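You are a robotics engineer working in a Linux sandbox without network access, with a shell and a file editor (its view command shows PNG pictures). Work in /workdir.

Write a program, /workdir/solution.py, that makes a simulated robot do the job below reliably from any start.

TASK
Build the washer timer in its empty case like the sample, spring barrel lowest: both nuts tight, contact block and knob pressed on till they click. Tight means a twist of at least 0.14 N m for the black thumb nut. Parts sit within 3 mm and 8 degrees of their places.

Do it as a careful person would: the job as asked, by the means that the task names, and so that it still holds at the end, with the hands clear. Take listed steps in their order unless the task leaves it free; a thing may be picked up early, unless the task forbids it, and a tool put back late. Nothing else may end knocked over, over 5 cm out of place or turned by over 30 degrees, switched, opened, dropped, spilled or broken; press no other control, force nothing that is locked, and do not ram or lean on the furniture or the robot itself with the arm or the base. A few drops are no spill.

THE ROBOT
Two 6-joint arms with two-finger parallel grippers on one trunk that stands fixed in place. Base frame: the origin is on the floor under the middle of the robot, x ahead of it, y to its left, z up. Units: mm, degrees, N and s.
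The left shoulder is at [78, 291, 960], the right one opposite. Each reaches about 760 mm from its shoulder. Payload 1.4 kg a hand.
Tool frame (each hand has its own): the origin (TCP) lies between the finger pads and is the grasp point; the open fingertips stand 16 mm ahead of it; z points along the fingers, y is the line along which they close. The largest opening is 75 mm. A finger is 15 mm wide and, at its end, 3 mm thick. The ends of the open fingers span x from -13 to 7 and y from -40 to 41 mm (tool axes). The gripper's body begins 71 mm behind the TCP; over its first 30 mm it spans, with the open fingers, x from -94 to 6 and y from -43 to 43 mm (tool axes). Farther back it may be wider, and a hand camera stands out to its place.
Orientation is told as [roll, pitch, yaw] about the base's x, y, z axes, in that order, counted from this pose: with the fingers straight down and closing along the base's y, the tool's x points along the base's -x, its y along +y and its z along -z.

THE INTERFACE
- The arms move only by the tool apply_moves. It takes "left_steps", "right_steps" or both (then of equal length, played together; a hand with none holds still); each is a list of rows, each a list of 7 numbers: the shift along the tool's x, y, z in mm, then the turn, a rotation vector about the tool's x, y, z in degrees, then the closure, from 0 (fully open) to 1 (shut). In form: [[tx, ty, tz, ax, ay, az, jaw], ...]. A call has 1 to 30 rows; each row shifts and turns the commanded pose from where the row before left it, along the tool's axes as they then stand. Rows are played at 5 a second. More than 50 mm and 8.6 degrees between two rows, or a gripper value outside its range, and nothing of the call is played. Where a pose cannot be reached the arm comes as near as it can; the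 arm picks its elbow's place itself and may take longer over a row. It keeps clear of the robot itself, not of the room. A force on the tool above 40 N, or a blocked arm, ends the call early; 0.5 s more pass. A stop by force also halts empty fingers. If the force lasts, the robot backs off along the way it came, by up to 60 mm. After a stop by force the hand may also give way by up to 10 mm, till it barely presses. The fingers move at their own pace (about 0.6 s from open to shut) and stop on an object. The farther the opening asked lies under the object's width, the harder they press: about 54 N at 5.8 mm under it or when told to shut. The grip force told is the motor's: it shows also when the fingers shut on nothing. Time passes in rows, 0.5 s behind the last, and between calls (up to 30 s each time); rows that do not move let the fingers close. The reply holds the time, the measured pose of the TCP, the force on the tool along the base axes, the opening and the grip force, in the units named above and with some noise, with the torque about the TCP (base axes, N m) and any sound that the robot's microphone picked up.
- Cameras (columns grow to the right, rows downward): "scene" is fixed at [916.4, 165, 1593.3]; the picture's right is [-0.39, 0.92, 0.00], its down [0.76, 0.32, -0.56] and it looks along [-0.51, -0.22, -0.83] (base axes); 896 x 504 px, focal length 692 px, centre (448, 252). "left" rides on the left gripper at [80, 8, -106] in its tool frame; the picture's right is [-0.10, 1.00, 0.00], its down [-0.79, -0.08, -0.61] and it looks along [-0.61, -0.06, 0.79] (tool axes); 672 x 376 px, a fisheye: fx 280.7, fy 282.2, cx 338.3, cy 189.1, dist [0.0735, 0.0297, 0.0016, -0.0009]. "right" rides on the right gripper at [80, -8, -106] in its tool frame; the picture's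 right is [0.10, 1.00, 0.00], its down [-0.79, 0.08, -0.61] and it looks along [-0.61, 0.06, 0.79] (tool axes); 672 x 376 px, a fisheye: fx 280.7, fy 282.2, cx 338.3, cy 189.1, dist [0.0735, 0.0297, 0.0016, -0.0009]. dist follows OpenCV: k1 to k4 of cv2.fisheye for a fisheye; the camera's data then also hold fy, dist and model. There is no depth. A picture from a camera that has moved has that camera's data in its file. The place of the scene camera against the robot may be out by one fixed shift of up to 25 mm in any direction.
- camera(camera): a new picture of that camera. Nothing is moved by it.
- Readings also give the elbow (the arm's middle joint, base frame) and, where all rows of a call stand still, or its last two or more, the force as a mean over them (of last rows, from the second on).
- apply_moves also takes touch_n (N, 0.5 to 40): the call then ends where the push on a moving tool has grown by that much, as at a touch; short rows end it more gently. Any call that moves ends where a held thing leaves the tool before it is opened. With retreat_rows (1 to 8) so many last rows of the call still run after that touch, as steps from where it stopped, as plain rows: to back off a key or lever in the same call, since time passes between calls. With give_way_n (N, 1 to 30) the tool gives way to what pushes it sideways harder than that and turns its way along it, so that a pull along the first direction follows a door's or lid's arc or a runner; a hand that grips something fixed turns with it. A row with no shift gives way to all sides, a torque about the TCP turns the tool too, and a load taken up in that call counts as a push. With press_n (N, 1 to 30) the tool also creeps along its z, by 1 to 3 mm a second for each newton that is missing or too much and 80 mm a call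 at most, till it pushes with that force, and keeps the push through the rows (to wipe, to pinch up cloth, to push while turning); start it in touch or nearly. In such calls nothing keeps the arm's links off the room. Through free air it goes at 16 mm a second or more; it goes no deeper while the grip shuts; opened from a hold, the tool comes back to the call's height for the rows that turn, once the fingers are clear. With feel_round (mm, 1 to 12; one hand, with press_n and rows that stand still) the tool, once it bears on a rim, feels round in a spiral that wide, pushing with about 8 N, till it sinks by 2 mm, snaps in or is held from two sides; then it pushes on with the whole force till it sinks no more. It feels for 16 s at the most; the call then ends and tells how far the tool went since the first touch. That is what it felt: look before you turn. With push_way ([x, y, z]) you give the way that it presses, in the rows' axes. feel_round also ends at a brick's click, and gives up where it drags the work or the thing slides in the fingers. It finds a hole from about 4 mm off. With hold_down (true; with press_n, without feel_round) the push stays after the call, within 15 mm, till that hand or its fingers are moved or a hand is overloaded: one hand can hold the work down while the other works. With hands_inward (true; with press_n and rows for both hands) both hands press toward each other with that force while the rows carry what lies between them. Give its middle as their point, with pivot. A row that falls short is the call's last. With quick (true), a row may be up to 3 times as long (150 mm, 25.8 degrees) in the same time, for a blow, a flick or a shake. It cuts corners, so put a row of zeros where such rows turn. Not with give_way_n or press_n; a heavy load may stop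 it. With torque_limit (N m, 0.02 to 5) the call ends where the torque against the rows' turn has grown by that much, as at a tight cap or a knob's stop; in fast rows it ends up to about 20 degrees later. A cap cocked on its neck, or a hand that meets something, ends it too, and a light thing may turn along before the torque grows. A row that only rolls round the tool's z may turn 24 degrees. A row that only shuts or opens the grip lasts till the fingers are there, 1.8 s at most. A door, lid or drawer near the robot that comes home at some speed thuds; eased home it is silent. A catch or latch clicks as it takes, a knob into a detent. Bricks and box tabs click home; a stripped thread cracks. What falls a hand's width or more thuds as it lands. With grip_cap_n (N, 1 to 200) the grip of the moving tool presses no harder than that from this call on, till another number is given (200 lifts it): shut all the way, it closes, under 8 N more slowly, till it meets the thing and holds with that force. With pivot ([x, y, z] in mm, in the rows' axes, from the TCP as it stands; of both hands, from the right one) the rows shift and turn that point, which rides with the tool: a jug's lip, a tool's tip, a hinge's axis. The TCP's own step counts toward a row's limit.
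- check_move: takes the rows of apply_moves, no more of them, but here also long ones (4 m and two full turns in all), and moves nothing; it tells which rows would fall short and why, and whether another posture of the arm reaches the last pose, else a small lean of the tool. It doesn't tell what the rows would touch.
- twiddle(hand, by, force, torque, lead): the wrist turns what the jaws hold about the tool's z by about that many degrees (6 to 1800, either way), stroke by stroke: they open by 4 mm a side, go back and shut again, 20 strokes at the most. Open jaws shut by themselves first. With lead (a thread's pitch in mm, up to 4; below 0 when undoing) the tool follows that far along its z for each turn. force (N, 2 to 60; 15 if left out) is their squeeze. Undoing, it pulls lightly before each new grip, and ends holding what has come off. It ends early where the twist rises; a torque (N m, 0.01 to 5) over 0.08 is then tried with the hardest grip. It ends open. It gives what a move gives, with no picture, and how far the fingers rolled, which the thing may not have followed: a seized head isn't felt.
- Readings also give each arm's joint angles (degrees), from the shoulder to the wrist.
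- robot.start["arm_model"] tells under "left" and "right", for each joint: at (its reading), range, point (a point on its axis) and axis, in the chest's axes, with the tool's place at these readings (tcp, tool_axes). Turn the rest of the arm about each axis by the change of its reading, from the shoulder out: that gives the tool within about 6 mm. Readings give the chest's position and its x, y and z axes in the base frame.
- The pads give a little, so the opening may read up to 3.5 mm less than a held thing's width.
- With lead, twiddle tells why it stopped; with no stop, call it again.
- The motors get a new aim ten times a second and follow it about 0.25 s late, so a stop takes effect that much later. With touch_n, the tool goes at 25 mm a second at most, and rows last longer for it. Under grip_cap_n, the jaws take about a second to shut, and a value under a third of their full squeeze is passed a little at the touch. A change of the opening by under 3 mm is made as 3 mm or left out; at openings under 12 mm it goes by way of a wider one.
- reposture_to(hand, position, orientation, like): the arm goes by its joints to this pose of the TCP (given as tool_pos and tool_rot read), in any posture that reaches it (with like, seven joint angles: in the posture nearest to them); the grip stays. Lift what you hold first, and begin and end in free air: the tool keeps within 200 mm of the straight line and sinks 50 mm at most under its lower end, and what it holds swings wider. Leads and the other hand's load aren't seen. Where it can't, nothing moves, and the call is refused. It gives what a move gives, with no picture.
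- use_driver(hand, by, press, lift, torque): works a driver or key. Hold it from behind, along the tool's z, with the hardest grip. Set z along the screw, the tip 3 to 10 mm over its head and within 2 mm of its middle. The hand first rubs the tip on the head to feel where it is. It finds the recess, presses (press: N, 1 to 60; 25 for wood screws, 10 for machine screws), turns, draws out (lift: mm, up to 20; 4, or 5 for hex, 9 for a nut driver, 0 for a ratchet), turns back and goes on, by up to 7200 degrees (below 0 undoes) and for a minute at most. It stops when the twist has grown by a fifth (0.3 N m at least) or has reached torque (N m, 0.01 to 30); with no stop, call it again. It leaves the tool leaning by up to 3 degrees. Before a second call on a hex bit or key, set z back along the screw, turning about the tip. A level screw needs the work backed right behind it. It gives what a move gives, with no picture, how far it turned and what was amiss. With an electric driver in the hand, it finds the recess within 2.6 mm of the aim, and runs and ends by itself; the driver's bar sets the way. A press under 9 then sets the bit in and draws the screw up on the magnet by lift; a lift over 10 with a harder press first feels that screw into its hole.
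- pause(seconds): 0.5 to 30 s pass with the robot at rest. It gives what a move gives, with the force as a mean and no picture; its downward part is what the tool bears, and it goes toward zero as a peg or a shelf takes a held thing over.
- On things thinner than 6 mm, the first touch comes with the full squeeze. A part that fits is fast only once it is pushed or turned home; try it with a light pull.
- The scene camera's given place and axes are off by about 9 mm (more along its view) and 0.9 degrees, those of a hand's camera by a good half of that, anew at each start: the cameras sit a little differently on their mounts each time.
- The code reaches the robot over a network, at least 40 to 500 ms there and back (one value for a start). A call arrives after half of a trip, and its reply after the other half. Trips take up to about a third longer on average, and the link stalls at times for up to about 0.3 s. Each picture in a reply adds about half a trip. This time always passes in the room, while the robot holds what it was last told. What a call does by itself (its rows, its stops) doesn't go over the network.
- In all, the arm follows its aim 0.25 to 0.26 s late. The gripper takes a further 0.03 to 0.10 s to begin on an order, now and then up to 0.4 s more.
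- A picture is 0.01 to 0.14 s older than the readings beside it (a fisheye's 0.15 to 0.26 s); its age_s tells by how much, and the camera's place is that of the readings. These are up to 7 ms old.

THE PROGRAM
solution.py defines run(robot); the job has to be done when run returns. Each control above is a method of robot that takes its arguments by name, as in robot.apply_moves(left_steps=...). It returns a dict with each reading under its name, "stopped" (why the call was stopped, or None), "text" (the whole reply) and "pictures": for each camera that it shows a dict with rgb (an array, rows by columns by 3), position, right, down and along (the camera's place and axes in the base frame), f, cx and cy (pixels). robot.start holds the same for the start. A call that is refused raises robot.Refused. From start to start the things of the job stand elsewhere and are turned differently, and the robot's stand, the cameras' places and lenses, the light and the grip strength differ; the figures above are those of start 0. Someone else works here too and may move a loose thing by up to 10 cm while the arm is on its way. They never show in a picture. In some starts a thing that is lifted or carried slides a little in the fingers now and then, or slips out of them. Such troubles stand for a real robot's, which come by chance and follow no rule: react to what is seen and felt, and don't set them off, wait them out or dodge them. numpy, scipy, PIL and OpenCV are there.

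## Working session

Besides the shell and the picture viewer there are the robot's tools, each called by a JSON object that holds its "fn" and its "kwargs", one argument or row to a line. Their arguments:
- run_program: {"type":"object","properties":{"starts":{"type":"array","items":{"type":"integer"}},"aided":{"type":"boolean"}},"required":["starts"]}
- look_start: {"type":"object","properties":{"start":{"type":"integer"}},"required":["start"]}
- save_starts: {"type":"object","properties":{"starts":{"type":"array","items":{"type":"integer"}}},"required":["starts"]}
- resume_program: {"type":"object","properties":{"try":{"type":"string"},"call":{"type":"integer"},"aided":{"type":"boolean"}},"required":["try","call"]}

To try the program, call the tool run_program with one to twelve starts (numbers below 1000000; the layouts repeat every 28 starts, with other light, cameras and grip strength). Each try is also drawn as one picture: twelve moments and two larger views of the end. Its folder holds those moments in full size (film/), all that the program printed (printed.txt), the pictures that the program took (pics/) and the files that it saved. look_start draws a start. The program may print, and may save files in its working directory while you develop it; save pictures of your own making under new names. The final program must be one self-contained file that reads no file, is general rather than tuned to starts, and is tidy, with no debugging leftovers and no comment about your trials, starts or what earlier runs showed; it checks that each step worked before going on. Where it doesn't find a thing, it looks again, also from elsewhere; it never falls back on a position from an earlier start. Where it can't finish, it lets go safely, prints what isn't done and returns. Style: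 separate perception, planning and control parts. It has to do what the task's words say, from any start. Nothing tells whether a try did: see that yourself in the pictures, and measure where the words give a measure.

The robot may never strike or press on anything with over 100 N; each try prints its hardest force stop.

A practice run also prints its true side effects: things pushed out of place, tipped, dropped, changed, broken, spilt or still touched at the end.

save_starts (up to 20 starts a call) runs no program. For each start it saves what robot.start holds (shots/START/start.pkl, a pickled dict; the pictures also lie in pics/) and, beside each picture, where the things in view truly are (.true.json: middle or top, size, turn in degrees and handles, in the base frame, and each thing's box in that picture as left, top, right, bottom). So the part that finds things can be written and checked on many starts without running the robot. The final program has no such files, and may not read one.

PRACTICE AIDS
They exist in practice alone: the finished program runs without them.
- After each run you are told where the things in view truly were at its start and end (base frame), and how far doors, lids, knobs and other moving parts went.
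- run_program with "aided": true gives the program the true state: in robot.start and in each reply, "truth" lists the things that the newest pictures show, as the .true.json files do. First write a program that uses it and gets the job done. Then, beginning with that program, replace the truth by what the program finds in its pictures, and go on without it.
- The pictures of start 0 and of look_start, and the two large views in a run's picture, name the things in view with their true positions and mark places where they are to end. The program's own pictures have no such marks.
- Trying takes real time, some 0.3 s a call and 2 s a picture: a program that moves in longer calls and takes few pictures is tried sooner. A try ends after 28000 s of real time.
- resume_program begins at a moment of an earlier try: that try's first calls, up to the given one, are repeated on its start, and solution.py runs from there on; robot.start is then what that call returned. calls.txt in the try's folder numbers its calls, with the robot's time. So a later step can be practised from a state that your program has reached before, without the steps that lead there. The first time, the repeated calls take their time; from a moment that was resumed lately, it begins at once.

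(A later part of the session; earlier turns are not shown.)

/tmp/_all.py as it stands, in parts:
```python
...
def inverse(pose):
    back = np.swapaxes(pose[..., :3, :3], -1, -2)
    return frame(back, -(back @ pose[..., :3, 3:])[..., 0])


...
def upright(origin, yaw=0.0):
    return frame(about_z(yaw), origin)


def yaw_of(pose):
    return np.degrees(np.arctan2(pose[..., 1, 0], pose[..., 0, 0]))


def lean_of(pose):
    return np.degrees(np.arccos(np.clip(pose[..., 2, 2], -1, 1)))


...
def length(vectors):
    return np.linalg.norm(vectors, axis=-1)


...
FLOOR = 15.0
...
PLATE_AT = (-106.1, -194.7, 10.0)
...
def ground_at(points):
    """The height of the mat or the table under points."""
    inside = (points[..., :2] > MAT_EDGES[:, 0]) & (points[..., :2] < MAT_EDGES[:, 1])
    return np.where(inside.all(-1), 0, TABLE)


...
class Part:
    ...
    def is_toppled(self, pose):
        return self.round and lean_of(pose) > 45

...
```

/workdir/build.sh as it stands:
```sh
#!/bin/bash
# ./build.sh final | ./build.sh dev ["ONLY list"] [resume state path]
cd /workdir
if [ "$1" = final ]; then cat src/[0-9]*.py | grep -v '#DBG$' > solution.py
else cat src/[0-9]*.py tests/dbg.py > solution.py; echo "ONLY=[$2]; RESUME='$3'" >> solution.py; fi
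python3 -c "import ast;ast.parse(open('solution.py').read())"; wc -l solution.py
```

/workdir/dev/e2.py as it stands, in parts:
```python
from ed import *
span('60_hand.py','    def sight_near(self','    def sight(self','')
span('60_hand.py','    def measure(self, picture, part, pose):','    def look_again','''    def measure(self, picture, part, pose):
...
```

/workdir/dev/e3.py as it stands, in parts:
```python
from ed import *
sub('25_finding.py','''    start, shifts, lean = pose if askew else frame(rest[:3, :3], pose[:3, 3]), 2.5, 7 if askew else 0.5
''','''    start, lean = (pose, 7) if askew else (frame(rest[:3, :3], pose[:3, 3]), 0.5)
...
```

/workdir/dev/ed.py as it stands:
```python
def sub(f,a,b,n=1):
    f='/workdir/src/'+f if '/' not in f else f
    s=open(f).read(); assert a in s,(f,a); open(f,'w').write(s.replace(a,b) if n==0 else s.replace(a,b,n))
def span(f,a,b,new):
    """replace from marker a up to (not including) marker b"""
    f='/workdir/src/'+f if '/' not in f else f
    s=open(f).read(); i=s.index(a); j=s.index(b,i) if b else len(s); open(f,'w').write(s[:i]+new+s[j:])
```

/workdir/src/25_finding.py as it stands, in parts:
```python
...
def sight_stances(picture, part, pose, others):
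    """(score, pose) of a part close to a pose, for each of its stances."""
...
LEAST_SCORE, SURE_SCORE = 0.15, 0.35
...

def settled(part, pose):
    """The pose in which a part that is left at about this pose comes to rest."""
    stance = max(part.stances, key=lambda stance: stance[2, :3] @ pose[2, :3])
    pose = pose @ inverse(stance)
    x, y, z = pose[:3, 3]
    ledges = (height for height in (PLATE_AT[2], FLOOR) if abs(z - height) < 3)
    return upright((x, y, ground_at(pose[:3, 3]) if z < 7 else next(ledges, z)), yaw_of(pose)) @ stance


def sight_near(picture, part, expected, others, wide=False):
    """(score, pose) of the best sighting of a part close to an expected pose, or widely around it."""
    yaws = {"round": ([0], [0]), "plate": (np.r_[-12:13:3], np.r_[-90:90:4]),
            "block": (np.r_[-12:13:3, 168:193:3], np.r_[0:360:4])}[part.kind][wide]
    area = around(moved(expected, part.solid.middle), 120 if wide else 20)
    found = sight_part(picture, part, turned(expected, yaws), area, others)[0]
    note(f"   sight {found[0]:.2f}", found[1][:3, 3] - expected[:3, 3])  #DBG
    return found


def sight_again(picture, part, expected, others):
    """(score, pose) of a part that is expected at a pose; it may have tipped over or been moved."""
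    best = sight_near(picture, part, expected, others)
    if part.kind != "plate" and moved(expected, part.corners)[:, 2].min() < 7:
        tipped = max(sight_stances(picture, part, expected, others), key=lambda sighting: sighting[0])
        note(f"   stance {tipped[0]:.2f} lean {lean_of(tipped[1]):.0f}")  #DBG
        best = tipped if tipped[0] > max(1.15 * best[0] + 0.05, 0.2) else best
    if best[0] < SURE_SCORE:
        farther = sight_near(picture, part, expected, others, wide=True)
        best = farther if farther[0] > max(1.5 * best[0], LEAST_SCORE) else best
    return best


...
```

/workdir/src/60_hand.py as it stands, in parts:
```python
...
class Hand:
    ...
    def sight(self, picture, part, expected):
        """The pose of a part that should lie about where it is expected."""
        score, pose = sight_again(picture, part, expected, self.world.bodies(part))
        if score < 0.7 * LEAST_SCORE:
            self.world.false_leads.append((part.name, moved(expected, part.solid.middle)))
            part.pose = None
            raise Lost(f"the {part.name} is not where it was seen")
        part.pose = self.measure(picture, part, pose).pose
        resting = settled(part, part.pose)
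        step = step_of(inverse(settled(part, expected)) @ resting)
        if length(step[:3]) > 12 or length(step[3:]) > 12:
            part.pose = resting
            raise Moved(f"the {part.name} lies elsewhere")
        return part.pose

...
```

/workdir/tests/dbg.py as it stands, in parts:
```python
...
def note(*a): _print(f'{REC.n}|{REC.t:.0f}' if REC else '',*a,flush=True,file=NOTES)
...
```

```bash
cd /workdir && cat src/35_planning.py
```

```text
# ======================================================================================
# Planning: room for the hand, grips and routes
# ======================================================================================

class Relief:
    """The heights of the things on the table, each widened by several margins."""
    MARGINS = (1.5, 3, 5, 8, 22)
    CRAMP = np.array([np.inf, 5, 2, 0.7, 0, 0])     # the cost of keeping only so many of the margins
    CORNER, SIZE = np.array([-400, -500]), np.array([700, 1200])
    CLUTTER = Solid([(130, 300, -500, 700, 0, 35, "unknown")])

    def __init__(self, bodies, part=None):
        """The pin or shaft that goes through the part is left out."""
        height = np.full(self.SIZE[::-1], -20, np.float32)
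        hulls = [moved(pose, hull) for solid, pose in (*bodies, (self.CLUTTER, HERE)) if solid is not TRUNK
                 for hull in solid.hulls()]
        for hull in sorted(hulls, key=lambda points: points[:, 2].max()):
            if hull[:, 2].max() > 0.5:
                cv2.fillConvexPoly(height, cv2.convexHull(self._cells(hull)), float(hull[:, 2].max()))
        if part is not None and part.round:
            cv2.circle(height, self._cells(part.seat[:3, 3]).tolist(), int(part.widths[0] / 2 - 1), -20, -1)
        discs = (cv2.getStructuringElement(cv2.MORPH_ELLIPSE, (2 * int(m) + 1,) * 2) for m in self.MARGINS)
        self.layers = np.stack([cv2.dilate(height, disc) for disc in discs], -1)
        self.layers[..., -1] = np.maximum(self.layers[..., -1], 12)

    def _cells(self, points):
        return np.clip(np.round(points[..., :2]) - self.CORNER, 0, self.SIZE - 1).astype(np.int32)

    def depths(self, points):
        """How deep a set of points lies in the things, for each margin."""
        cells = self._cells(points)
        return (self.layers[cells[..., 1], cells[..., 0]] - points[..., 2:].astype(np.float32)).max(-2)

    def cramp(self, points):
        return self.CRAMP[(self.depths(points) < -1).sum(-1)]

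    def rise(self, points):
        """How far a set of points has to be raised to move sideways freely."""
        return np.maximum(self.depths(points)[..., -1] + 8, 0)


TRUNK_ROOM = 10.0


def trunk_gap(points):
    """How near a set of points in the base frame comes to the trunk."""
    return length(points - np.clip(points, *TRUNK.boxes[0].T)).min(-1)


def overhang(points):
    """How far a set of points in the base frame has to go forward before it can rise past the trunk."""
    front, side, top = TRUNK.boxes[0, :, 1] + TRUNK_ROOM
    under = (np.abs(points[..., 1]) < side) & (points[..., 2] < top)
    return np.maximum((front + TRUNK_ROOM - points[..., 0]) * under, 0).max(-1)


def way_out(model, points):
    """The shift that takes a set of points from under the trunk."""
    return overhang(moved(inverse(model.base()), points))[..., None] * model.base()[:3, 0]


def trunk_costs(model, tools, hand):
    """What the trunk adds to the cost of bringing the hand down to each tool pose."""
    tools = inverse(model.base()) @ tools
    costs, near = np.zeros(len(tools)), np.flatnonzero(tools[:, 0, 3] < 400)
    points = moved(tools[near], hand[near])
    out = overhang(points)[:, None, None]
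    gap = np.min([trunk_gap(points + out * (share, 0, 0) + height * UP)
                  for share, height in ((0, 0), (0, 20), (0.5, 35))], 0)
    hidden = trunk_gap(moved(raised(tools[near], 15), np.linspace(CAMERA_AT, FINGERTIP, 12)))
    costs[near] = np.where(gap < TRUNK_ROOM, np.inf, (np.maximum(25 - gap, 0) / 10) ** 2)
    costs[near] += out[:, 0, 0] / 30 + np.maximum(12 - hidden, 0) / 6
    return costs


def strain(model, tools):
    """The cost of the arm's posture at tool poses; inf where it cannot or should not go."""
    joints = model.joints_for(tools, rounds=2)
    elbow = joints[..., ELBOW] + min(model.state[model.OFFSET][ELBOW], 0)
    spare = np.minimum(joints - model.chain.limits[:, 0], model.chain.limits[:, 1] - joints).min(-1)
    outriggers = moved(inverse(model.base()) @ tools, [CAMERA_AT, (-44, 0, -166), (-94, 0, -90)])
    off_arms = (outriggers[..., 0] > 150).all(-1)
    cost = (np.maximum(48 - elbow, 0) / 10) ** 2 + (np.maximum(15 - spare, 0) / 8) ** 2
    cost += ((joints[..., 4] - 90) / 50) ** 2 + 10 * (elbow < 28)
    return np.where((elbow > 23) & (elbow < 150) & (spare > 5) & off_arms, cost, np.inf)


def softness(model, tools):
    """How far the commanded pose has to lie off each tool pose to press downwards with a newton."""
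    pose, axes, points = model.chain.walk(model.joints_for(tools, rounds=1))
    rates = np.cross(axes, pose[..., None, :3, 3] - points)
    return length(np.sum(rates * np.radians(rates[..., 2] / STIFFNESS)[..., None], -2))


def above_ground(tools, hand):
    """The tool poses, raised where the hand would reach into the mat or the table."""
    lowest = np.sum(tools[..., None, 2, :3] * hand, -1).min(-1) + tools[..., 2, 3]
    return shifted(tools, np.maximum(ground_at(tools[..., :3, 3]) + 0.2 - lowest, 0)[..., None] * UP)


def pose_costs(model, tools, openings, relief):
    """What it costs to bring the hand down to each tool pose; inf where that cannot be done."""
    flat, openings = tools.reshape(-1, 4, 4), np.broadcast_to(openings, tools.shape[:-2]).ravel()
    costs = np.full(len(flat), np.inf)
    steep = np.flatnonzero((flat[:, 2, 2] < -0.55) & (np.abs(flat[:, 2, 1]) < 0.4))
    for k in np.array_split(steep, len(steep) // 600 + 1):
        cost = strain(model, flat[k])
        k, cost = k[np.isfinite(cost)], cost[np.isfinite(cost)]
        if len(k):
            hand = hand_points(openings[k])
            low = above_ground(flat[k], hand)
            points = moved(low, hand)
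            high = shifted(low, np.maximum(relief.rise(points), 30)[:, None] * UP + way_out(model, points))
            tilt = np.degrees(np.arcsin(-low[:, 2, 0]))
            cost = np.maximum(cost, strain(model, high)) + relief.cramp(points) + ((tilt - 10) / 28) ** 2
            cost += (np.maximum(18 - points[:, SHUT_HAND[:, 3] == 0, 2].min(1), 0) / 10) ** 2
            cost += trunk_costs(model, low, hand)
            costs[k] = np.where(low[:, 2, 3] - flat[k, 2, 3] < 4, cost, np.inf)
    return costs.reshape(tools.shape[:-2])


@dataclass
class Transfer:
    """One arm takes a part with one grip and puts it somewhere."""
    side: str
    grip: np.ndarray        # the tool in the part's frame
    width: float            # of the part, between the fingers
    room: float             # how much wider the fingers open around it
    start: np.ndarray       # the part's poses
    end: np.ndarray
    final: bool             # the end is the part's seat
    cost: float             # of the whole route


TRANSFER_COST = 3.0
ASKEW_COST = 8.0    # a part that is taken askew sits askew in the fingers
FINGER_ROOM, LEAST_ROOM = 12.0, 4.5
SOFT_ARM = 6.0      # mm per N; an arm that gives much more counts as blocked before a push fit clicks
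WEDGING = -2.0      # a finger that goes into a narrow gap shoves the part aside
WEDGING_COST = 6.0


def turns_of(part, step):
    return upright(np.zeros(3), np.arange(0.0, 360, step if part.round else 360))


def grip_costs(part, places, models, relief, room=FINGER_ROOM, step=10):
    """The costs of holding a part, by place, arm, turn and grip."""
    tools = places[:, None, None] @ turns_of(part, step)[:, None] @ part.grips
    return np.stack([pose_costs(model, tools, part.widths + room, relief) for model in models.values()], 1)


def is_hemmed_in(part, models, relief):
    return grip_costs(part, part.pose[None], models, relief).min() > 7


def resting_places(part, relief):
    """Poses in which a part can be put down on the mat between two transfers."""
    grid = ground_grid((-140, -130), (50, 270), 10).reshape(-1, 3)
    spots = []
    for spot in grid[relief.depths(grid[:, None] + 36 * ALL_ROUND[:, :3, 0] * np.tile([1, 0.5], 18)[:, None])[:, 3] < 0]:
        if all(length(spot - other) > 45 for other in spots):
            spots.append(spot)
    spots = upright(np.reshape(spots, (-1, 3)))
    if part.round:
        return spots
    stances = [LYING, LEANING] if part.kind == "block" else [HERE]
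    places = (spots[:, None, None] @ ALL_ROUND[::2, None] @ np.array(stances)).reshape(-1, 4, 4)
    outline = moved(places, part.solid.points[::4])
    return places[(relief.depths(outline)[:, 3] < 0) & (ground_at(outline) == 0).all(-1)]


def shunning(shunned, side, tools):
    """What it adds to the cost of tool poses that transfers have gone wrong near them."""
    failed = [place @ move.grip for move in shunned if move.side == side for place in (move.start, move.end)]
    return sum(2 * np.exp(-(length(step_of(inverse(tool) @ tools)) / 25) ** 2) for tool in failed)


def cheapest(moves):
    return min((move for move in moves if np.isfinite(move.cost)), key=lambda move: move.cost, default=None)


def plan_transfer(part, models, relief, shunned=(), room=FINGER_ROOM, aside=False):
    """The first transfer of the cheapest route of a part to its seat; None if there is no route.

    models holds the ArmModel of each side; shunned lists earlier transfers that went wrong; aside asks
    for a route by way of a resting place.
    """
    step = 10 if room == FINGER_ROOM else 5
    sides, turns, places = list(models), turns_of(part, step), np.array([part.pose, part.seat])
    costs = grip_costs(part, places[:1], models, relief, room, step)
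    if not np.isfinite(costs.min()):
        return None
    costs = np.concatenate([costs, grip_costs(part, places[1:], models, relief, max(room, LEAST_ROOM), step)])
    if not part.round:
        square = np.abs(part.grips[:, :2, 1]).max(1) > 0.99
        awkward = (length(part.grips[:, :2, 3]) / 30) ** 2 + (part.kind == "block") * (part.grips[:, 2, 0] / 0.55) ** 4
        costs[1] += np.where(square, awkward, np.inf)
    if part.fastening == "click":
        tools = part.seat @ turns[:, None] @ part.grips
        costs[1] += [(softness(model, tools) / SOFT_ARM) ** 6 for model in models.values()]
    for k, side in enumerate(sides):
        costs[:, k] += shunning(shunned, side, places[:, None, None] @ turns[:, None] @ part.grips)
    askew = lies_askew(part, part.pose)
    if aside or askew or costs.min(2).sum(0).min() > TRANSFER_COST + 2:
        rests = resting_places(part, relief)
        rests = rests[length(step_of(inverse(part.pose) @ rests)) > 15]
        places = np.concatenate([places, rests])
        costs = np.concatenate([costs, grip_costs(part, rests, models, relief, step=step)])

    best = costs.min(2)
    to_go = np.where(np.arange(len(places)) == 1, 0, np.inf)
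    for _ in range(3):
        onward = (best + to_go[:, None, None]).min(0)
        to_go = np.minimum(to_go, (best + onward).min((1, 2)) + TRANSFER_COST)
    totals = best[0] + best + to_go[:, None, None] + TRANSFER_COST
    totals[1] += ASKEW_COST * askew
    totals[:1 + aside] = np.inf
    if not np.isfinite(totals.min()):
        return None
    place, side, grip = np.unravel_index(totals.argmin(), totals.shape)
    start, end = (places[k] @ turns[costs[k, side, :, grip].argmin()] for k in (0, place))
    return Transfer(sides[side], part.grips[grip], part.widths[grip], max(room, LEAST_ROOM), start, end, place == 1,
                    totals.min() + WEDGING_COST * (room < 0))


def plan_righting(part, models, relief, shunned=()):
    """A transfer that takes a toppled part by its rim and tips it back as far as it can; None if there is none."""
    _, _, radius, low, high = max(part.solid.cylinders, key=lambda cylinder: cylinder[2])
    grips, width = grips_all_round((0, 0, (low + high) / 2), 180), 2 * (radius + part.ripple) + part.teeth
    starts = turned(part.pose, np.arange(0.0, 360, 360 if part.has_heading(part.pose) else 15))
    leans = np.maximum(lean_of(part.pose) - np.arange(70, 101, 10), 0)
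    stances = ALL_ROUND[::3, None] @ raised(np.array([leaning(part.solid, lean) for lean in leans]), 2)
    ends = (resting_places(part, relief)[:, None, None] @ stances).reshape(-1, 4, 4)
    transfers = []
    for side, model in models.items():
        taking = pose_costs(model, starts[:, None] @ grips, width + FINGER_ROOM, relief)
        taking += shunning(shunned, side, starts[:, None] @ grips)
        for grip, costs in zip(grips, taking.T):
            if np.isfinite(costs.min()):
                putting = pose_costs(model, ends @ grip, width + FINGER_ROOM, relief) + lean_of(ends) / 2.5
                transfers.append(Transfer(side, grip, width, FINGER_ROOM, starts[costs.argmin()],
                                          ends[putting.argmin()], False, costs.min() + putting.min()))
    return cheapest(transfers)


@dataclass
class Pull:
    """One arm hooks a part from behind with its fingers a little open and draws it over the mat."""
    side: str
    opening: float
    hook: np.ndarray        # the tool behind the part
    way: np.ndarray         # the shift of the part
    cost: float             # with the transfer that follows


HOOK_GAP = 6.0
FLIPPING_COST = 30.0    # a part that is drawn over the edge of the mat may flip


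def hooks(part, bearing, opening):
    """Tool poses in which the backs of the fingers can draw a part along a bearing, and how awkward each is."""
    grid = np.meshgrid(np.arange(15.0, 51, 5), np.arange(-20.0, 21, 10), np.arange(-16.0, 17, 8), (-0.5, 0, 0.5))
    tilt, skew, roll, aside = (values.ravel() for values in grid)
    corners = moved(part.pose, part.corners)
    tip = np.array([*corners.mean(0)[:2], 0.7 * corners[:, 2].min() + 0.3 * corners[:, 2].max()])
    facing = about_z(bearing + 180 + skew)
    forward, across = facing[:, :, 0], facing[:, :, 1]
    beyond = ((forward + np.outer(np.tan(np.radians(tilt)), UP)) @ (corners - tip).T).max(1)
    axes = facing @ turn(np.outer(roll, (1, 0, 0))) @ tool_axes(tilt, 0.0)
    tips = tip + beyond[:, None] * forward + opening * aside[:, None] * across
    return frame(axes, tips - axes @ FINGERTIP), (skew / 20) ** 2 + (roll / 12) ** 2 + 16 * np.abs(aside)


def plan_pull(part, models, relief, later):
    """The cheapest pull that brings a part to where a hand can take it among the later things, or None."""
    middle = moved(part.pose, part.solid.middle)
    core = middle + 0.7 * (moved(part.pose, part.solid.points) - middle)
    opening = 0.7 * length(part.corners[:, :2]).max()
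    stations, pulls = np.arange(-HOOK_GAP, 190, 9), []
    for bearing in np.arange(0.0, 360, 5):
        ways = stations[:, None] * about_z(bearing)[:, 0]
        ways = ways[:1 + np.cumprod(relief.depths(core + ways[1:, None])[:, 0] < 0).sum()]
        over_edge = np.maximum.accumulate(np.mean(ground_at(core + ways[:, None]) != ground_at(middle), -1))
        tools, awkward = hooks(part, bearing, opening)
        tools = shifted(tools, ways[:, None])
        for side, model in models.items():
            usable = np.isfinite(pose_costs(model, tools[0], opening, relief))
            if len(ways) > 4 and usable.any():
                costs = np.maximum.accumulate(pose_costs(model, tools[:, usable], opening, relief)) + awkward[usable]
                costs += (stations[:len(ways)] / 80 + FLIPPING_COST * over_edge + 2.5 * TRANSFER_COST)[:, None]
                pulls += [Pull(side, opening, tools[0, usable][costs[k].argmin()], ways[k], costs[k].min())
                          for k in range(4, len(ways), 3)]
    pulls = sorted((pull for pull in pulls if np.isfinite(pull.cost)), key=lambda pull: pull.cost)[:40]
    for pull in pulls:
        pull.cost += grip_costs(part, shifted(part.pose, pull.way)[None], models, later).min()
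    return cheapest(pulls)


def plan_move(part, models, relief, failed, later=None):
    """The next Transfer or Pull for a part, or None; given the relief of later things, it is only moved clear."""
    shunned, aside = [move for move in failed if isinstance(move, Transfer)], later is not None
    if part.is_toppled(part.pose):
        return plan_righting(part, models, relief, shunned)
    transfer = plan_transfer(part, models, relief, shunned, FINGER_ROOM, aside)
    if transfer is not None and len(failed) < 4 and not is_hemmed_in(part, models, relief):
        return transfer
    for room in (LEAST_ROOM, WEDGING):
        transfer = transfer or plan_transfer(part, models, relief, shunned, room, aside)
    pull = plan_pull(part, models, relief, later or relief) if part.pose[2, 3] < 7 else None
    moves = sorted(filter(None, (transfer, pull)), key=lambda move: move.cost)
    return moves[len(failed) // 2 % len(moves)] if moves else None


@dataclass
class Strokes:
    """How an arm turns a nut: with one grip, from the first heading down to the last."""
    side: str
    seat: np.ndarray
    grip: np.ndarray
    first: float
    last: float

    def tools(self, headings):
        return turned(self.seat, headings) @ self.grip

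    def arc(self, start, end):
        return self.tools(np.linspace(start, end, int(abs(end - start) / 14) + 2))

    def heading_of(self, tool):
        middle = (self.first + self.last) / 2
        return middle + wrapped(yaw_of(level_axes(tool)) - middle)


def plan_strokes(nut, models, relief):
    """The longest strokes that an arm can make on a nut on its stud; None if there are none."""
    headings = np.arange(-360.0, 360, 5)
    grips = pinches(4)
    tools = turned(nut.seat, headings)[:, None] @ grips
    best, strokes = 0, None
    for side, model in models.items():
        costs = pose_costs(model, tools, nut.widths[0] + FINGER_ROOM, relief)
        for grip, cost in zip(grips, costs.T):
            for steps in range(6, 37, 2):
                worst = np.lib.stride_tricks.sliding_window_view(cost, steps + 1).max(1)
                worth = steps / (worst.min() + 4)
                if worth > best:
                    last = headings[worst.argmin()]
                    best, strokes = worth, Strokes(side, nut.seat, grip, last + 5 * steps, last)
    return strokes


def plan_view(model, mount, bodies, target, distance, elevation, swing=0.0):
    """A tool pose whose camera looks at a target as nearly as the arm allows from a distance and an elevation;
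    swing turns the line of sight away from that from the shoulder."""
    bearing = np.degrees(np.arctan2(*(target - model.shoulder_at)[1::-1])) + swing
    changes = np.stack(np.meshgrid(np.arange(-40, 301, 20), np.arange(-30, 31, 5), np.arange(-60, 61, 10)), -1)
    farther, steeper, aside = changes.reshape(-1, 3).T
    sight = mount[:3, :3] @ turn((13, 0, 0)) @ UP      # passes over the fingertips
    axes = tool_axes(np.degrees(np.arcsin(sight[2])) - elevation - steeper, bearing + aside)
    eyes = target - (distance + farther)[:, None] * (axes @ sight)
    tools = frame(axes, eyes - axes @ mount[:3, 3])
    to_base, relief, hand = inverse(model.base()), Relief(bodies), hand_points(FULL_OPENING)
    costs = strain(model, tools) + (farther / 50) ** 2 + (steeper / 10) ** 2 + (aside / 20) ** 2
    costs += (np.maximum(TRUNK.boxes[0, 0, 1] + 40 - moved(to_base, eyes)[:, 0], 0) / 12) ** 2
    usable = (k for k in np.argsort(costs)[:np.isfinite(costs).sum()]
              if not relief.rise(moved(raised(tools[k], -25), hand)) and trunk_gap(moved(to_base @ tools[k], hand)) > 25)
    for k in usable:
        if cast(bodies, eyes[k], unit(target - eyes[k])[None])[0][0] > length(target - eyes[k]) - 35:
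            return tools[k]
    return None
```

```bash
cd /workdir && cp -r src bak/src_k && cd dev && cat > fix13a.py <<'EOF'
from ed import *
span('25_finding.py', 'def settled(part, pose):', 'def sight_near(', '''def stance_of(part, pose):
    """The stance into which a part falls from a pose."""
    return max(part.stances, key=lambda stance: stance[2, :3] @ pose[2, :3] + 0.45 * (stance is part.stances[0]))


def settled(part, pose):
    """The pose in which a part that is left at about this pose comes to rest."""
    stance = stance_of(part, pose)
    pose = pose @ inverse(stance)
    x, y, z = pose[:3, 3]
    ledge = next((height for height in (PLATE_AT[2], FLOOR) if abs(z - height) < 3), z)
    return upright((x, y, ground_at(pose[:3, 3]) if z < 7 or lean_of(pose) > 30 else ledge), yaw_of(pose)) @ stance


''')
span('25_finding.py', '        tipped = max(sight_stances(picture', '    if best[0] < SURE_SCORE:\n        farther', '''        sightings = sight_stances(picture, part, expected, others)
        if part.is_toppled(expected):
            best = next(found for found in sightings if stance_of(part, found[1]) is stance_of(part, expected))
        tipped = max(sightings, key=lambda sighting: sighting[0])
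        margin = 1.4 if part.is_toppled(expected) and part.is_toppled(tipped[1]) else 1.15
        note(f"   stance {tipped[0]:.2f} lean {lean_of(tipped[1]):.0f}")  #DBG
        best = tipped if tipped[0] > max(margin * best[0] + 0.05, 0.2) else best
''')
sub('60_hand.py', "if length(step[:3]) > 12 or length(step[3:]) > 12:", "if length(step[:3]) > 12 or length(step[3:]) > (30 if part.is_toppled(expected) else 12):")
EOF
python3 fix13a.py && cd .. && ./build.sh dev && cat tests/dbg.py && cat src/50_arm.py
```

```text
2665 solution.py


# ---- dev only
import pickle, time, os, traceback
np.set_printoptions(suppress=True,precision=1,linewidth=220,formatter={'float':lambda x:f'{x:.1f}'})
T0=time.time(); LIMIT=3600
class Rec:
    def __init__(s,robot,start=None):
        s.robot=robot; s.start=start or robot.start; s.Refused=robot.Refused; s.log=[]; s.t=0; s.n=0; s.pics=0
    def __getattr__(s,name):
        f=getattr(s.robot,name)
        def call(**kw):
            if time.time()-T0>LIMIT: raise RuntimeError('dev time limit')
            r=f(**kw); s.n+=1; s.pics+=name=='camera'
            s.log.append((name,kw,{k:v for k,v in r.items() if k!='pictures'},{c:{k:(v if k!='rgb' else cv2.imencode('.png',v)[1]) for k,v in p.items()} for c,p in (r.get('pictures') or {}).items()}))
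            s.t=r.get('time_s',s.t)
            e=extra(r) if name!='camera' else []
            if e: note('  !!',*e)
            return r
        return call
    def save(s): pickle.dump(dict(start=s.start,log=s.log,shots=SHOTS),open('log.pkl','wb'))
def extra(r):
    return [l for l in r['text'].split('\n') if l and not l.startswith(('left_','right_','time','chest','right joints','left joints','truth','stops so far'))]
def desc(T): return f'{np.degrees(np.arcsin(-T[2,0])):.0f}/{wrapped(np.degrees(np.arctan2(T[1,1],T[0,1]))-90):.0f}'
REC=None; SHOTS={}
NOTES=open('notes.txt','a')
_print=print
def note(*a): _print(f'{REC.n}|{REC.t:.0f}' if REC else '',*a,flush=True,file=NOTES)
def print(*a):
    note('>>',*a); _print(REC.n if REC else '',*a)
def dump_state(obj,path):
    class P(pickle.Pickler):
        def persistent_id(s,o):
            if o is REC: return ('robot',)
            if isinstance(o,type) and globals().get(o.__name__) is o: return ('cls',o.__name__)
    with open(path,'wb') as f: P(f).dump(obj)
def load_state(path):
    class U(pickle.Unpickler):
        def persistent_load(s,k): return REC if k[0]=='robot' else globals()[k[1]]
    return U(open(path,'rb')).load()
def checkpoint(job,name):
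    dump_state((job,REC.n),f'state_{REC.n}.pkl'); note('checkpoint',name)
_look=Hand.look
def _loc(self,wide=False):
    f=picture=_look(self,wide)
    SHOTS[REC.n]=dict(pose=picture.pose,mount=self.arm.mount,opening=picture.opening,parts=[p.pose for p in self.world.parts],held=self.held if self.part else None,index=self.world.parts.index(self.part) if self.part else None,at=len(REC.log)-1,base=self.world.base)
    return f
Hand.look=_loc
_run=run
def run(robot):
    global REC
    REC=Rec(robot)
    try:
        if RESUME:
            job,REC.n=load_state(RESUME); fresh=timer_parts()
            for p,q in zip(job.world.parts,fresh): q.pose,q.done,q.mounted,q.score=p.pose,p.done,p.mounted,0
            job.world.parts=fresh
            global Job
            keep=Job; Job=lambda r: job
        _run(REC)
    except Exception: traceback.print_exc(file=__import__('sys').stdout)
    finally: note('END pics',REC.pics); REC.save()
# ======================================================================================
# Control: one arm with its gripper and camera
# ======================================================================================

class Trouble(Exception):
    """A step did not go as planned."""


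def read_pose(reply, side):
    axes = Rotation.from_euler("xyz", reply[f"{side}_tool_rot"], degrees=True).as_matrix()
    return frame(axes @ FINGERS_DOWN, reply[f"{side}_tool_pos"])


class Arm:
    """Moves an arm through the friction of its joints.

    A joint trails its aim by a lag that depends on the way it runs and on its load. The aims are set that
    much ahead, and the lags are learnt from where the joints come to rest.
    """
    LAG = np.array([0.6, 0.15, 0.62, 0.74, 0.85, 0.82])
    LAG_PER_LOAD = np.array([0, 1.1, 0.37, 1.7, 0, 0])
    SAG_PER_LOAD = np.array([0, 0.2, 0.15, 0, 0, 0])
    FLEX = np.array([0.08, 0.07, 0.04, 0.15, 0.08, 0.13])     # reading ahead of the link, per degree of lag
    PLAY = np.array([0.17, 0, 0, 0, 0.08, 0])                 # the same, by backlash

    def __init__(self, robot, side):
        start = robot.start
        self.robot, self.side = robot, side
        self.chain = Chain(start["arm_model"][side], np.round(start["chest position"], -1))
        self.model = None
        self.told_mount = inverse(read_pose(start, side)) @ Picture(start["pictures"][side]).told
        self.mount = self.told_mount
        self.lag = np.array([-self.LAG, self.LAG])
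        self.closure = 0.0
        self.aim = None
        self.clicked = False    # the last sound of a push fit was that of going home
        self._read(start)

    # -- readings

    def _set_joints(self, read):
        lag = np.zeros(6) if self.aim is None else self.aim - read
        self.read_joints = read
        self.joints = read - self.FLEX * lag - self.PLAY * np.tanh(lag / 0.12)

    def _read(self, reply):
        self._set_joints(self.chain.solve(read_pose(reply, self.side)))
        self.reply, self.opening = reply, reply[f"{self.side}_width"]
        for sound in re.findall(r"\b(snap|click|pop)", reply["text"].partition("heard:")[2].partition("\n")[0]):
            self.clicked = sound != "pop"

    @property
    def tool(self):
        return self.model.tool(self.joints)

    def slack(self):
        """By how many millimetres more the tool's height is unsure; a stretched elbow does not keep to its aim."""
        return float(np.clip(38 - self.joints[ELBOW], 0, 12))

    def miss(self, goal, point=FINGERTIP):
        """From a point of the tool to where it would be at the goal."""
        return moved(goal, point) - moved(self.tool, point)

    # -- commands

    def _ask(self, control, **arguments):
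        try:
            return getattr(self.robot, control)(**arguments)
        except self.robot.Refused as refusal:
            raise Trouble(f"the {self.side} arm refuses: {refusal}") from refusal

    def _rows(self, aims):
        poses = self.chain.pose(np.vstack([self.aim, aims]))
        return step_of(inverse(poses[:-1]) @ poses[1:])

    def _cut(self, aims, longest):
        """The aims with more put in between wherever a row would be too long."""
        for _ in range(4):
            rows = self._rows(aims)
            cuts = 1 + (np.maximum(length(rows[:, :3]) / 48, length(rows[:, 3:]) / 8.3) / longest).astype(int)
            aims = np.vstack([np.linspace(a, b, n + 1)[1:] for a, b, n in zip([self.aim, *aims], aims, cuts)])
        return aims

    def send(self, steps, aim, **options):
        """Plays steps of the commanded pose, which end at the aim (None if that is not known)."""
        rows = [[*map(float, step), self.closure] for step in steps]
        reply = self._ask("apply_moves", **{f"{self.side}_steps": rows}, **options)
        self.aim = None if reply["stopped"] or "out of reach" in reply["text"] else aim
        self._read(reply)
        return self.aim is not None

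    def play(self, aims, **options):
        """Commands a list of joint aims; tells whether all were played."""
        aims = self._cut(np.array(aims), 3 if options.get("quick") else 1)
        batches = (aims[k:k + 30] for k in range(0, len(aims), 30))
        return all(self.send(self._rows(batch), batch[-1], **options) for batch in batches)

    def lags(self, joints):
        """The lags of the joints in a posture, as they run backwards and as they run forwards."""
        load = self.chain.loads(joints)
        return self.lag + self.SAG_PER_LOAD * load + np.outer((-1, 1), self.LAG_PER_LOAD * np.abs(load))

    def take_command(self):
        """Sets the aim to where the arm stands, if it is not known."""
        if self.aim is None:
            aim = self.joints + self.lags(self.joints).mean(0)
            pose = self.chain.pose(aim)
            angles = Rotation.from_matrix(pose[:3, :3] @ FINGERS_DOWN).as_euler("xyz", degrees=True)
            reply = self._ask("reposture_to", hand=self.side, position=pose[:3, 3].tolist(),
                              orientation=angles.tolist(), like=np.insert(aim, 2, 0).tolist())
            self.aim = aim
            self._read(reply)

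    def aims_for(self, path):
        """The aims that run the joints along a path, and the way in which each joint runs last."""
        self.take_command()
        aims, before, way = [], self.joints, np.zeros(6)
        lag = np.clip(self.aim - self.joints, *self.lags(self.joints))
        for joints in path:
            running = np.abs(joints - before) > 0.03
            way = np.where(running, np.sign(joints - before), way)
            lag = np.where(running, np.where(way < 0, *self.lags(joints)), lag)
            if not aims and np.abs(before + lag - self.aim).max() > 0.3:
                aims.append(before + lag)
            aims.append(joints + lag)
            before = np.where(running, joints, before)
        return np.array(aims), way

    def follow(self, path, free=True, **options):
        """Runs the joints along a path; free says that nothing should be in the way."""
        path = np.clip(path, *(self.chain.limits + (2.5, -2.5)).T)
        for _ in range(3):
            start, (aims, way) = self.joints, self.aims_for(path)
            done = self.play([*aims, aims[-1]], **options)
            short = path[-1] - self.joints
            if not free:
                return done
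            if self.slack():
                short -= short[ELBOW] * UNFOLDING
                way *= ~PITCHING
            if done and np.abs(short).max() < 2.5:
                lesson = np.clip(short, -0.6, 0.6) * (way * (path[-1] - start) > 0.6)
                self.lag += lesson * np.where([way < 0, way > 0], 0.4, 0.1)
                return True
            note("  short", short)  #DBG
            self.aim = None
            if self.reply["stopped"]:
                break
            path = path[length(path - self.joints).argmin():]
        raise Trouble(f"the {self.side} arm did not get where it was sent")

    def line(self, goal, pace):
        """Joints along the straight way to a tool pose, slowing down towards its end."""
        step = step_of(inverse(self.tool) @ goal)
        count = int(np.ceil(max(length(step[:3]), 4 * length(step[3:])) / pace)) + 1
        share = 1 - np.linspace(1, 0, count + 1)[1:] ** 1.4
        return self.model.joints_for(between(self.tool, goal, share))

    def glide(self, goal, pace=12.0, **options):
        return self.follow(self.line(goal, pace), **options)

    def lift(self, height, **options):
        """Goes straight up with the three joints that cannot sway the hand sideways."""
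        path = self.line(raised(self.tool, height), pace=15)
        self.follow(np.where(PITCHING, path, self.joints), **options)

    def swing(self, joints, rise=None):
        """Goes to a posture through free air; rise tells for tool poses how much higher they have to be."""
        count = int(np.ceil(np.abs(joints - self.joints).max() / 5.5)) + 2
        share = (1 - np.cos(np.linspace(0, np.pi, count + 1)[1:, None])) / 2
        path = self.joints + share * (joints - self.joints)
        if rise is not None:
            apart = np.abs(np.arange(count) - np.arange(count)[:, None])
            for _ in range(2):
                tools = self.model.tool(path)
                lever = length((tools[:, :3, 3] - self.model.shoulder_at)[:, :2])
                path[:, SHOULDER] -= np.degrees((rise(tools) - 15 * np.maximum(apart - 1, 0)).max(1) / lever)
        self.follow(np.vstack([path, joints]))

    def rates(self, point):
        """How a point of the tool moves per degree of each joint, one row a joint."""
        poses = self.model.tool(self.joints + np.vstack([np.zeros(6), 0.01 * np.eye(6)]))
        places = moved(poses, [point])[:, 0]
        return (places[1:] - places[0]) / 0.01

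    def downward(self):
        """The steps of the joints that lower the tool by a millimetre."""
        here, lower = self.model.joints_for(raised(self.tool, np.array([[0], [-1]])))
        return (lower - here) * PITCHING

    def deepen(self, depth):
        """Goes on downwards from the last aim."""
        self.take_command()
        self.play(self.aim + np.outer([depth / 2, depth, depth], self.downward()))

    def settle(self, point, height):
        """Goes on downwards where a point of the tool has stopped short of a height."""
        for _ in range(2):
            over = moved(self.tool, point)[2] - height
            if over > 1.2:
                note(f"  deepen {over:.1f}")  #DBG
                self.deepen(min(over + 0.5, 6))

    def dip(self, point, target, depth, may_roll=False):
        """Brings a point of the tool to a target close by and then straight down.

        The base joint is too coarse for this, so the wrist makes the sideways step.
        """
        rates, miss = self.rates(point), target - moved(self.tool, point)
        axes = self.chain.walk(self.joints)[1] @ self.model.stand[:3, :3].T
        across = axes[SHOULDER]
        used = [1, 2, 3]
        if may_roll and abs(rates[5] @ across) > max(0.35, abs(miss @ across) / 5):
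            used.append(5)
        elif abs(miss @ across) > 0.5:
            used.append(4)
        over, down = np.zeros(6), self.downward()
        over[used] = (*miss, 0) @ np.linalg.pinv(np.c_[rates, axes @ across][used])
        path = [over * (share, share, share, share, 1, 1) for share in (0.3, 0.7)]
        path += [over + down * step for step in np.linspace(0, depth, 2 + int(depth / 2.5))]
        self.follow(self.joints + path, free=False)

    def load(self, point, force):
        """The lags with which the joints press a point of the tool with a force."""
        return np.degrees(self.rates(point) @ force) / STIFFNESS * (1 + self.FLEX)

    def choose_opening(self, opening):
        """Sets the opening that the fingers take during the next move."""
        self.closure = float(np.clip(1 - opening / FULL_OPENING, 0, 1))

    def set_opening(self, opening, **options):
        self.choose_opening(opening)
        self.send(np.zeros((1, 6)), self.aim, **options)

    # -- the camera

    def snap(self):
        """A picture of the hand's camera."""
        picture = Picture(self.robot.camera(camera=self.side)["pictures"][self.side])
        self._set_joints(self.chain.solve(picture.told @ inverse(self.told_mount)))
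        picture.joints, picture.opening = self.joints, self.opening
        return picture

    def pose_picture(self, picture):
        picture.pose = self.model.tool(picture.joints) @ self.mount
        picture.hidden[:] = 0
        picture.hide_hand(self.mount, picture.opening)

    def camera_doubt(self, joints):
        to_camera = adjoint(inverse(self.mount))
        return to_camera @ self.model.doubt_at(joints) @ to_camera.T

    def learn(self, picture, fit, jolt=0.0):
        to_camera = adjoint(inverse(self.mount))
        information = to_camera.T @ fit.information @ to_camera
        self.model.learn(picture.joints, fit.pose @ inverse(self.mount), information, jolt)
        picture.pose = self.model.tool(picture.joints) @ self.mount
```

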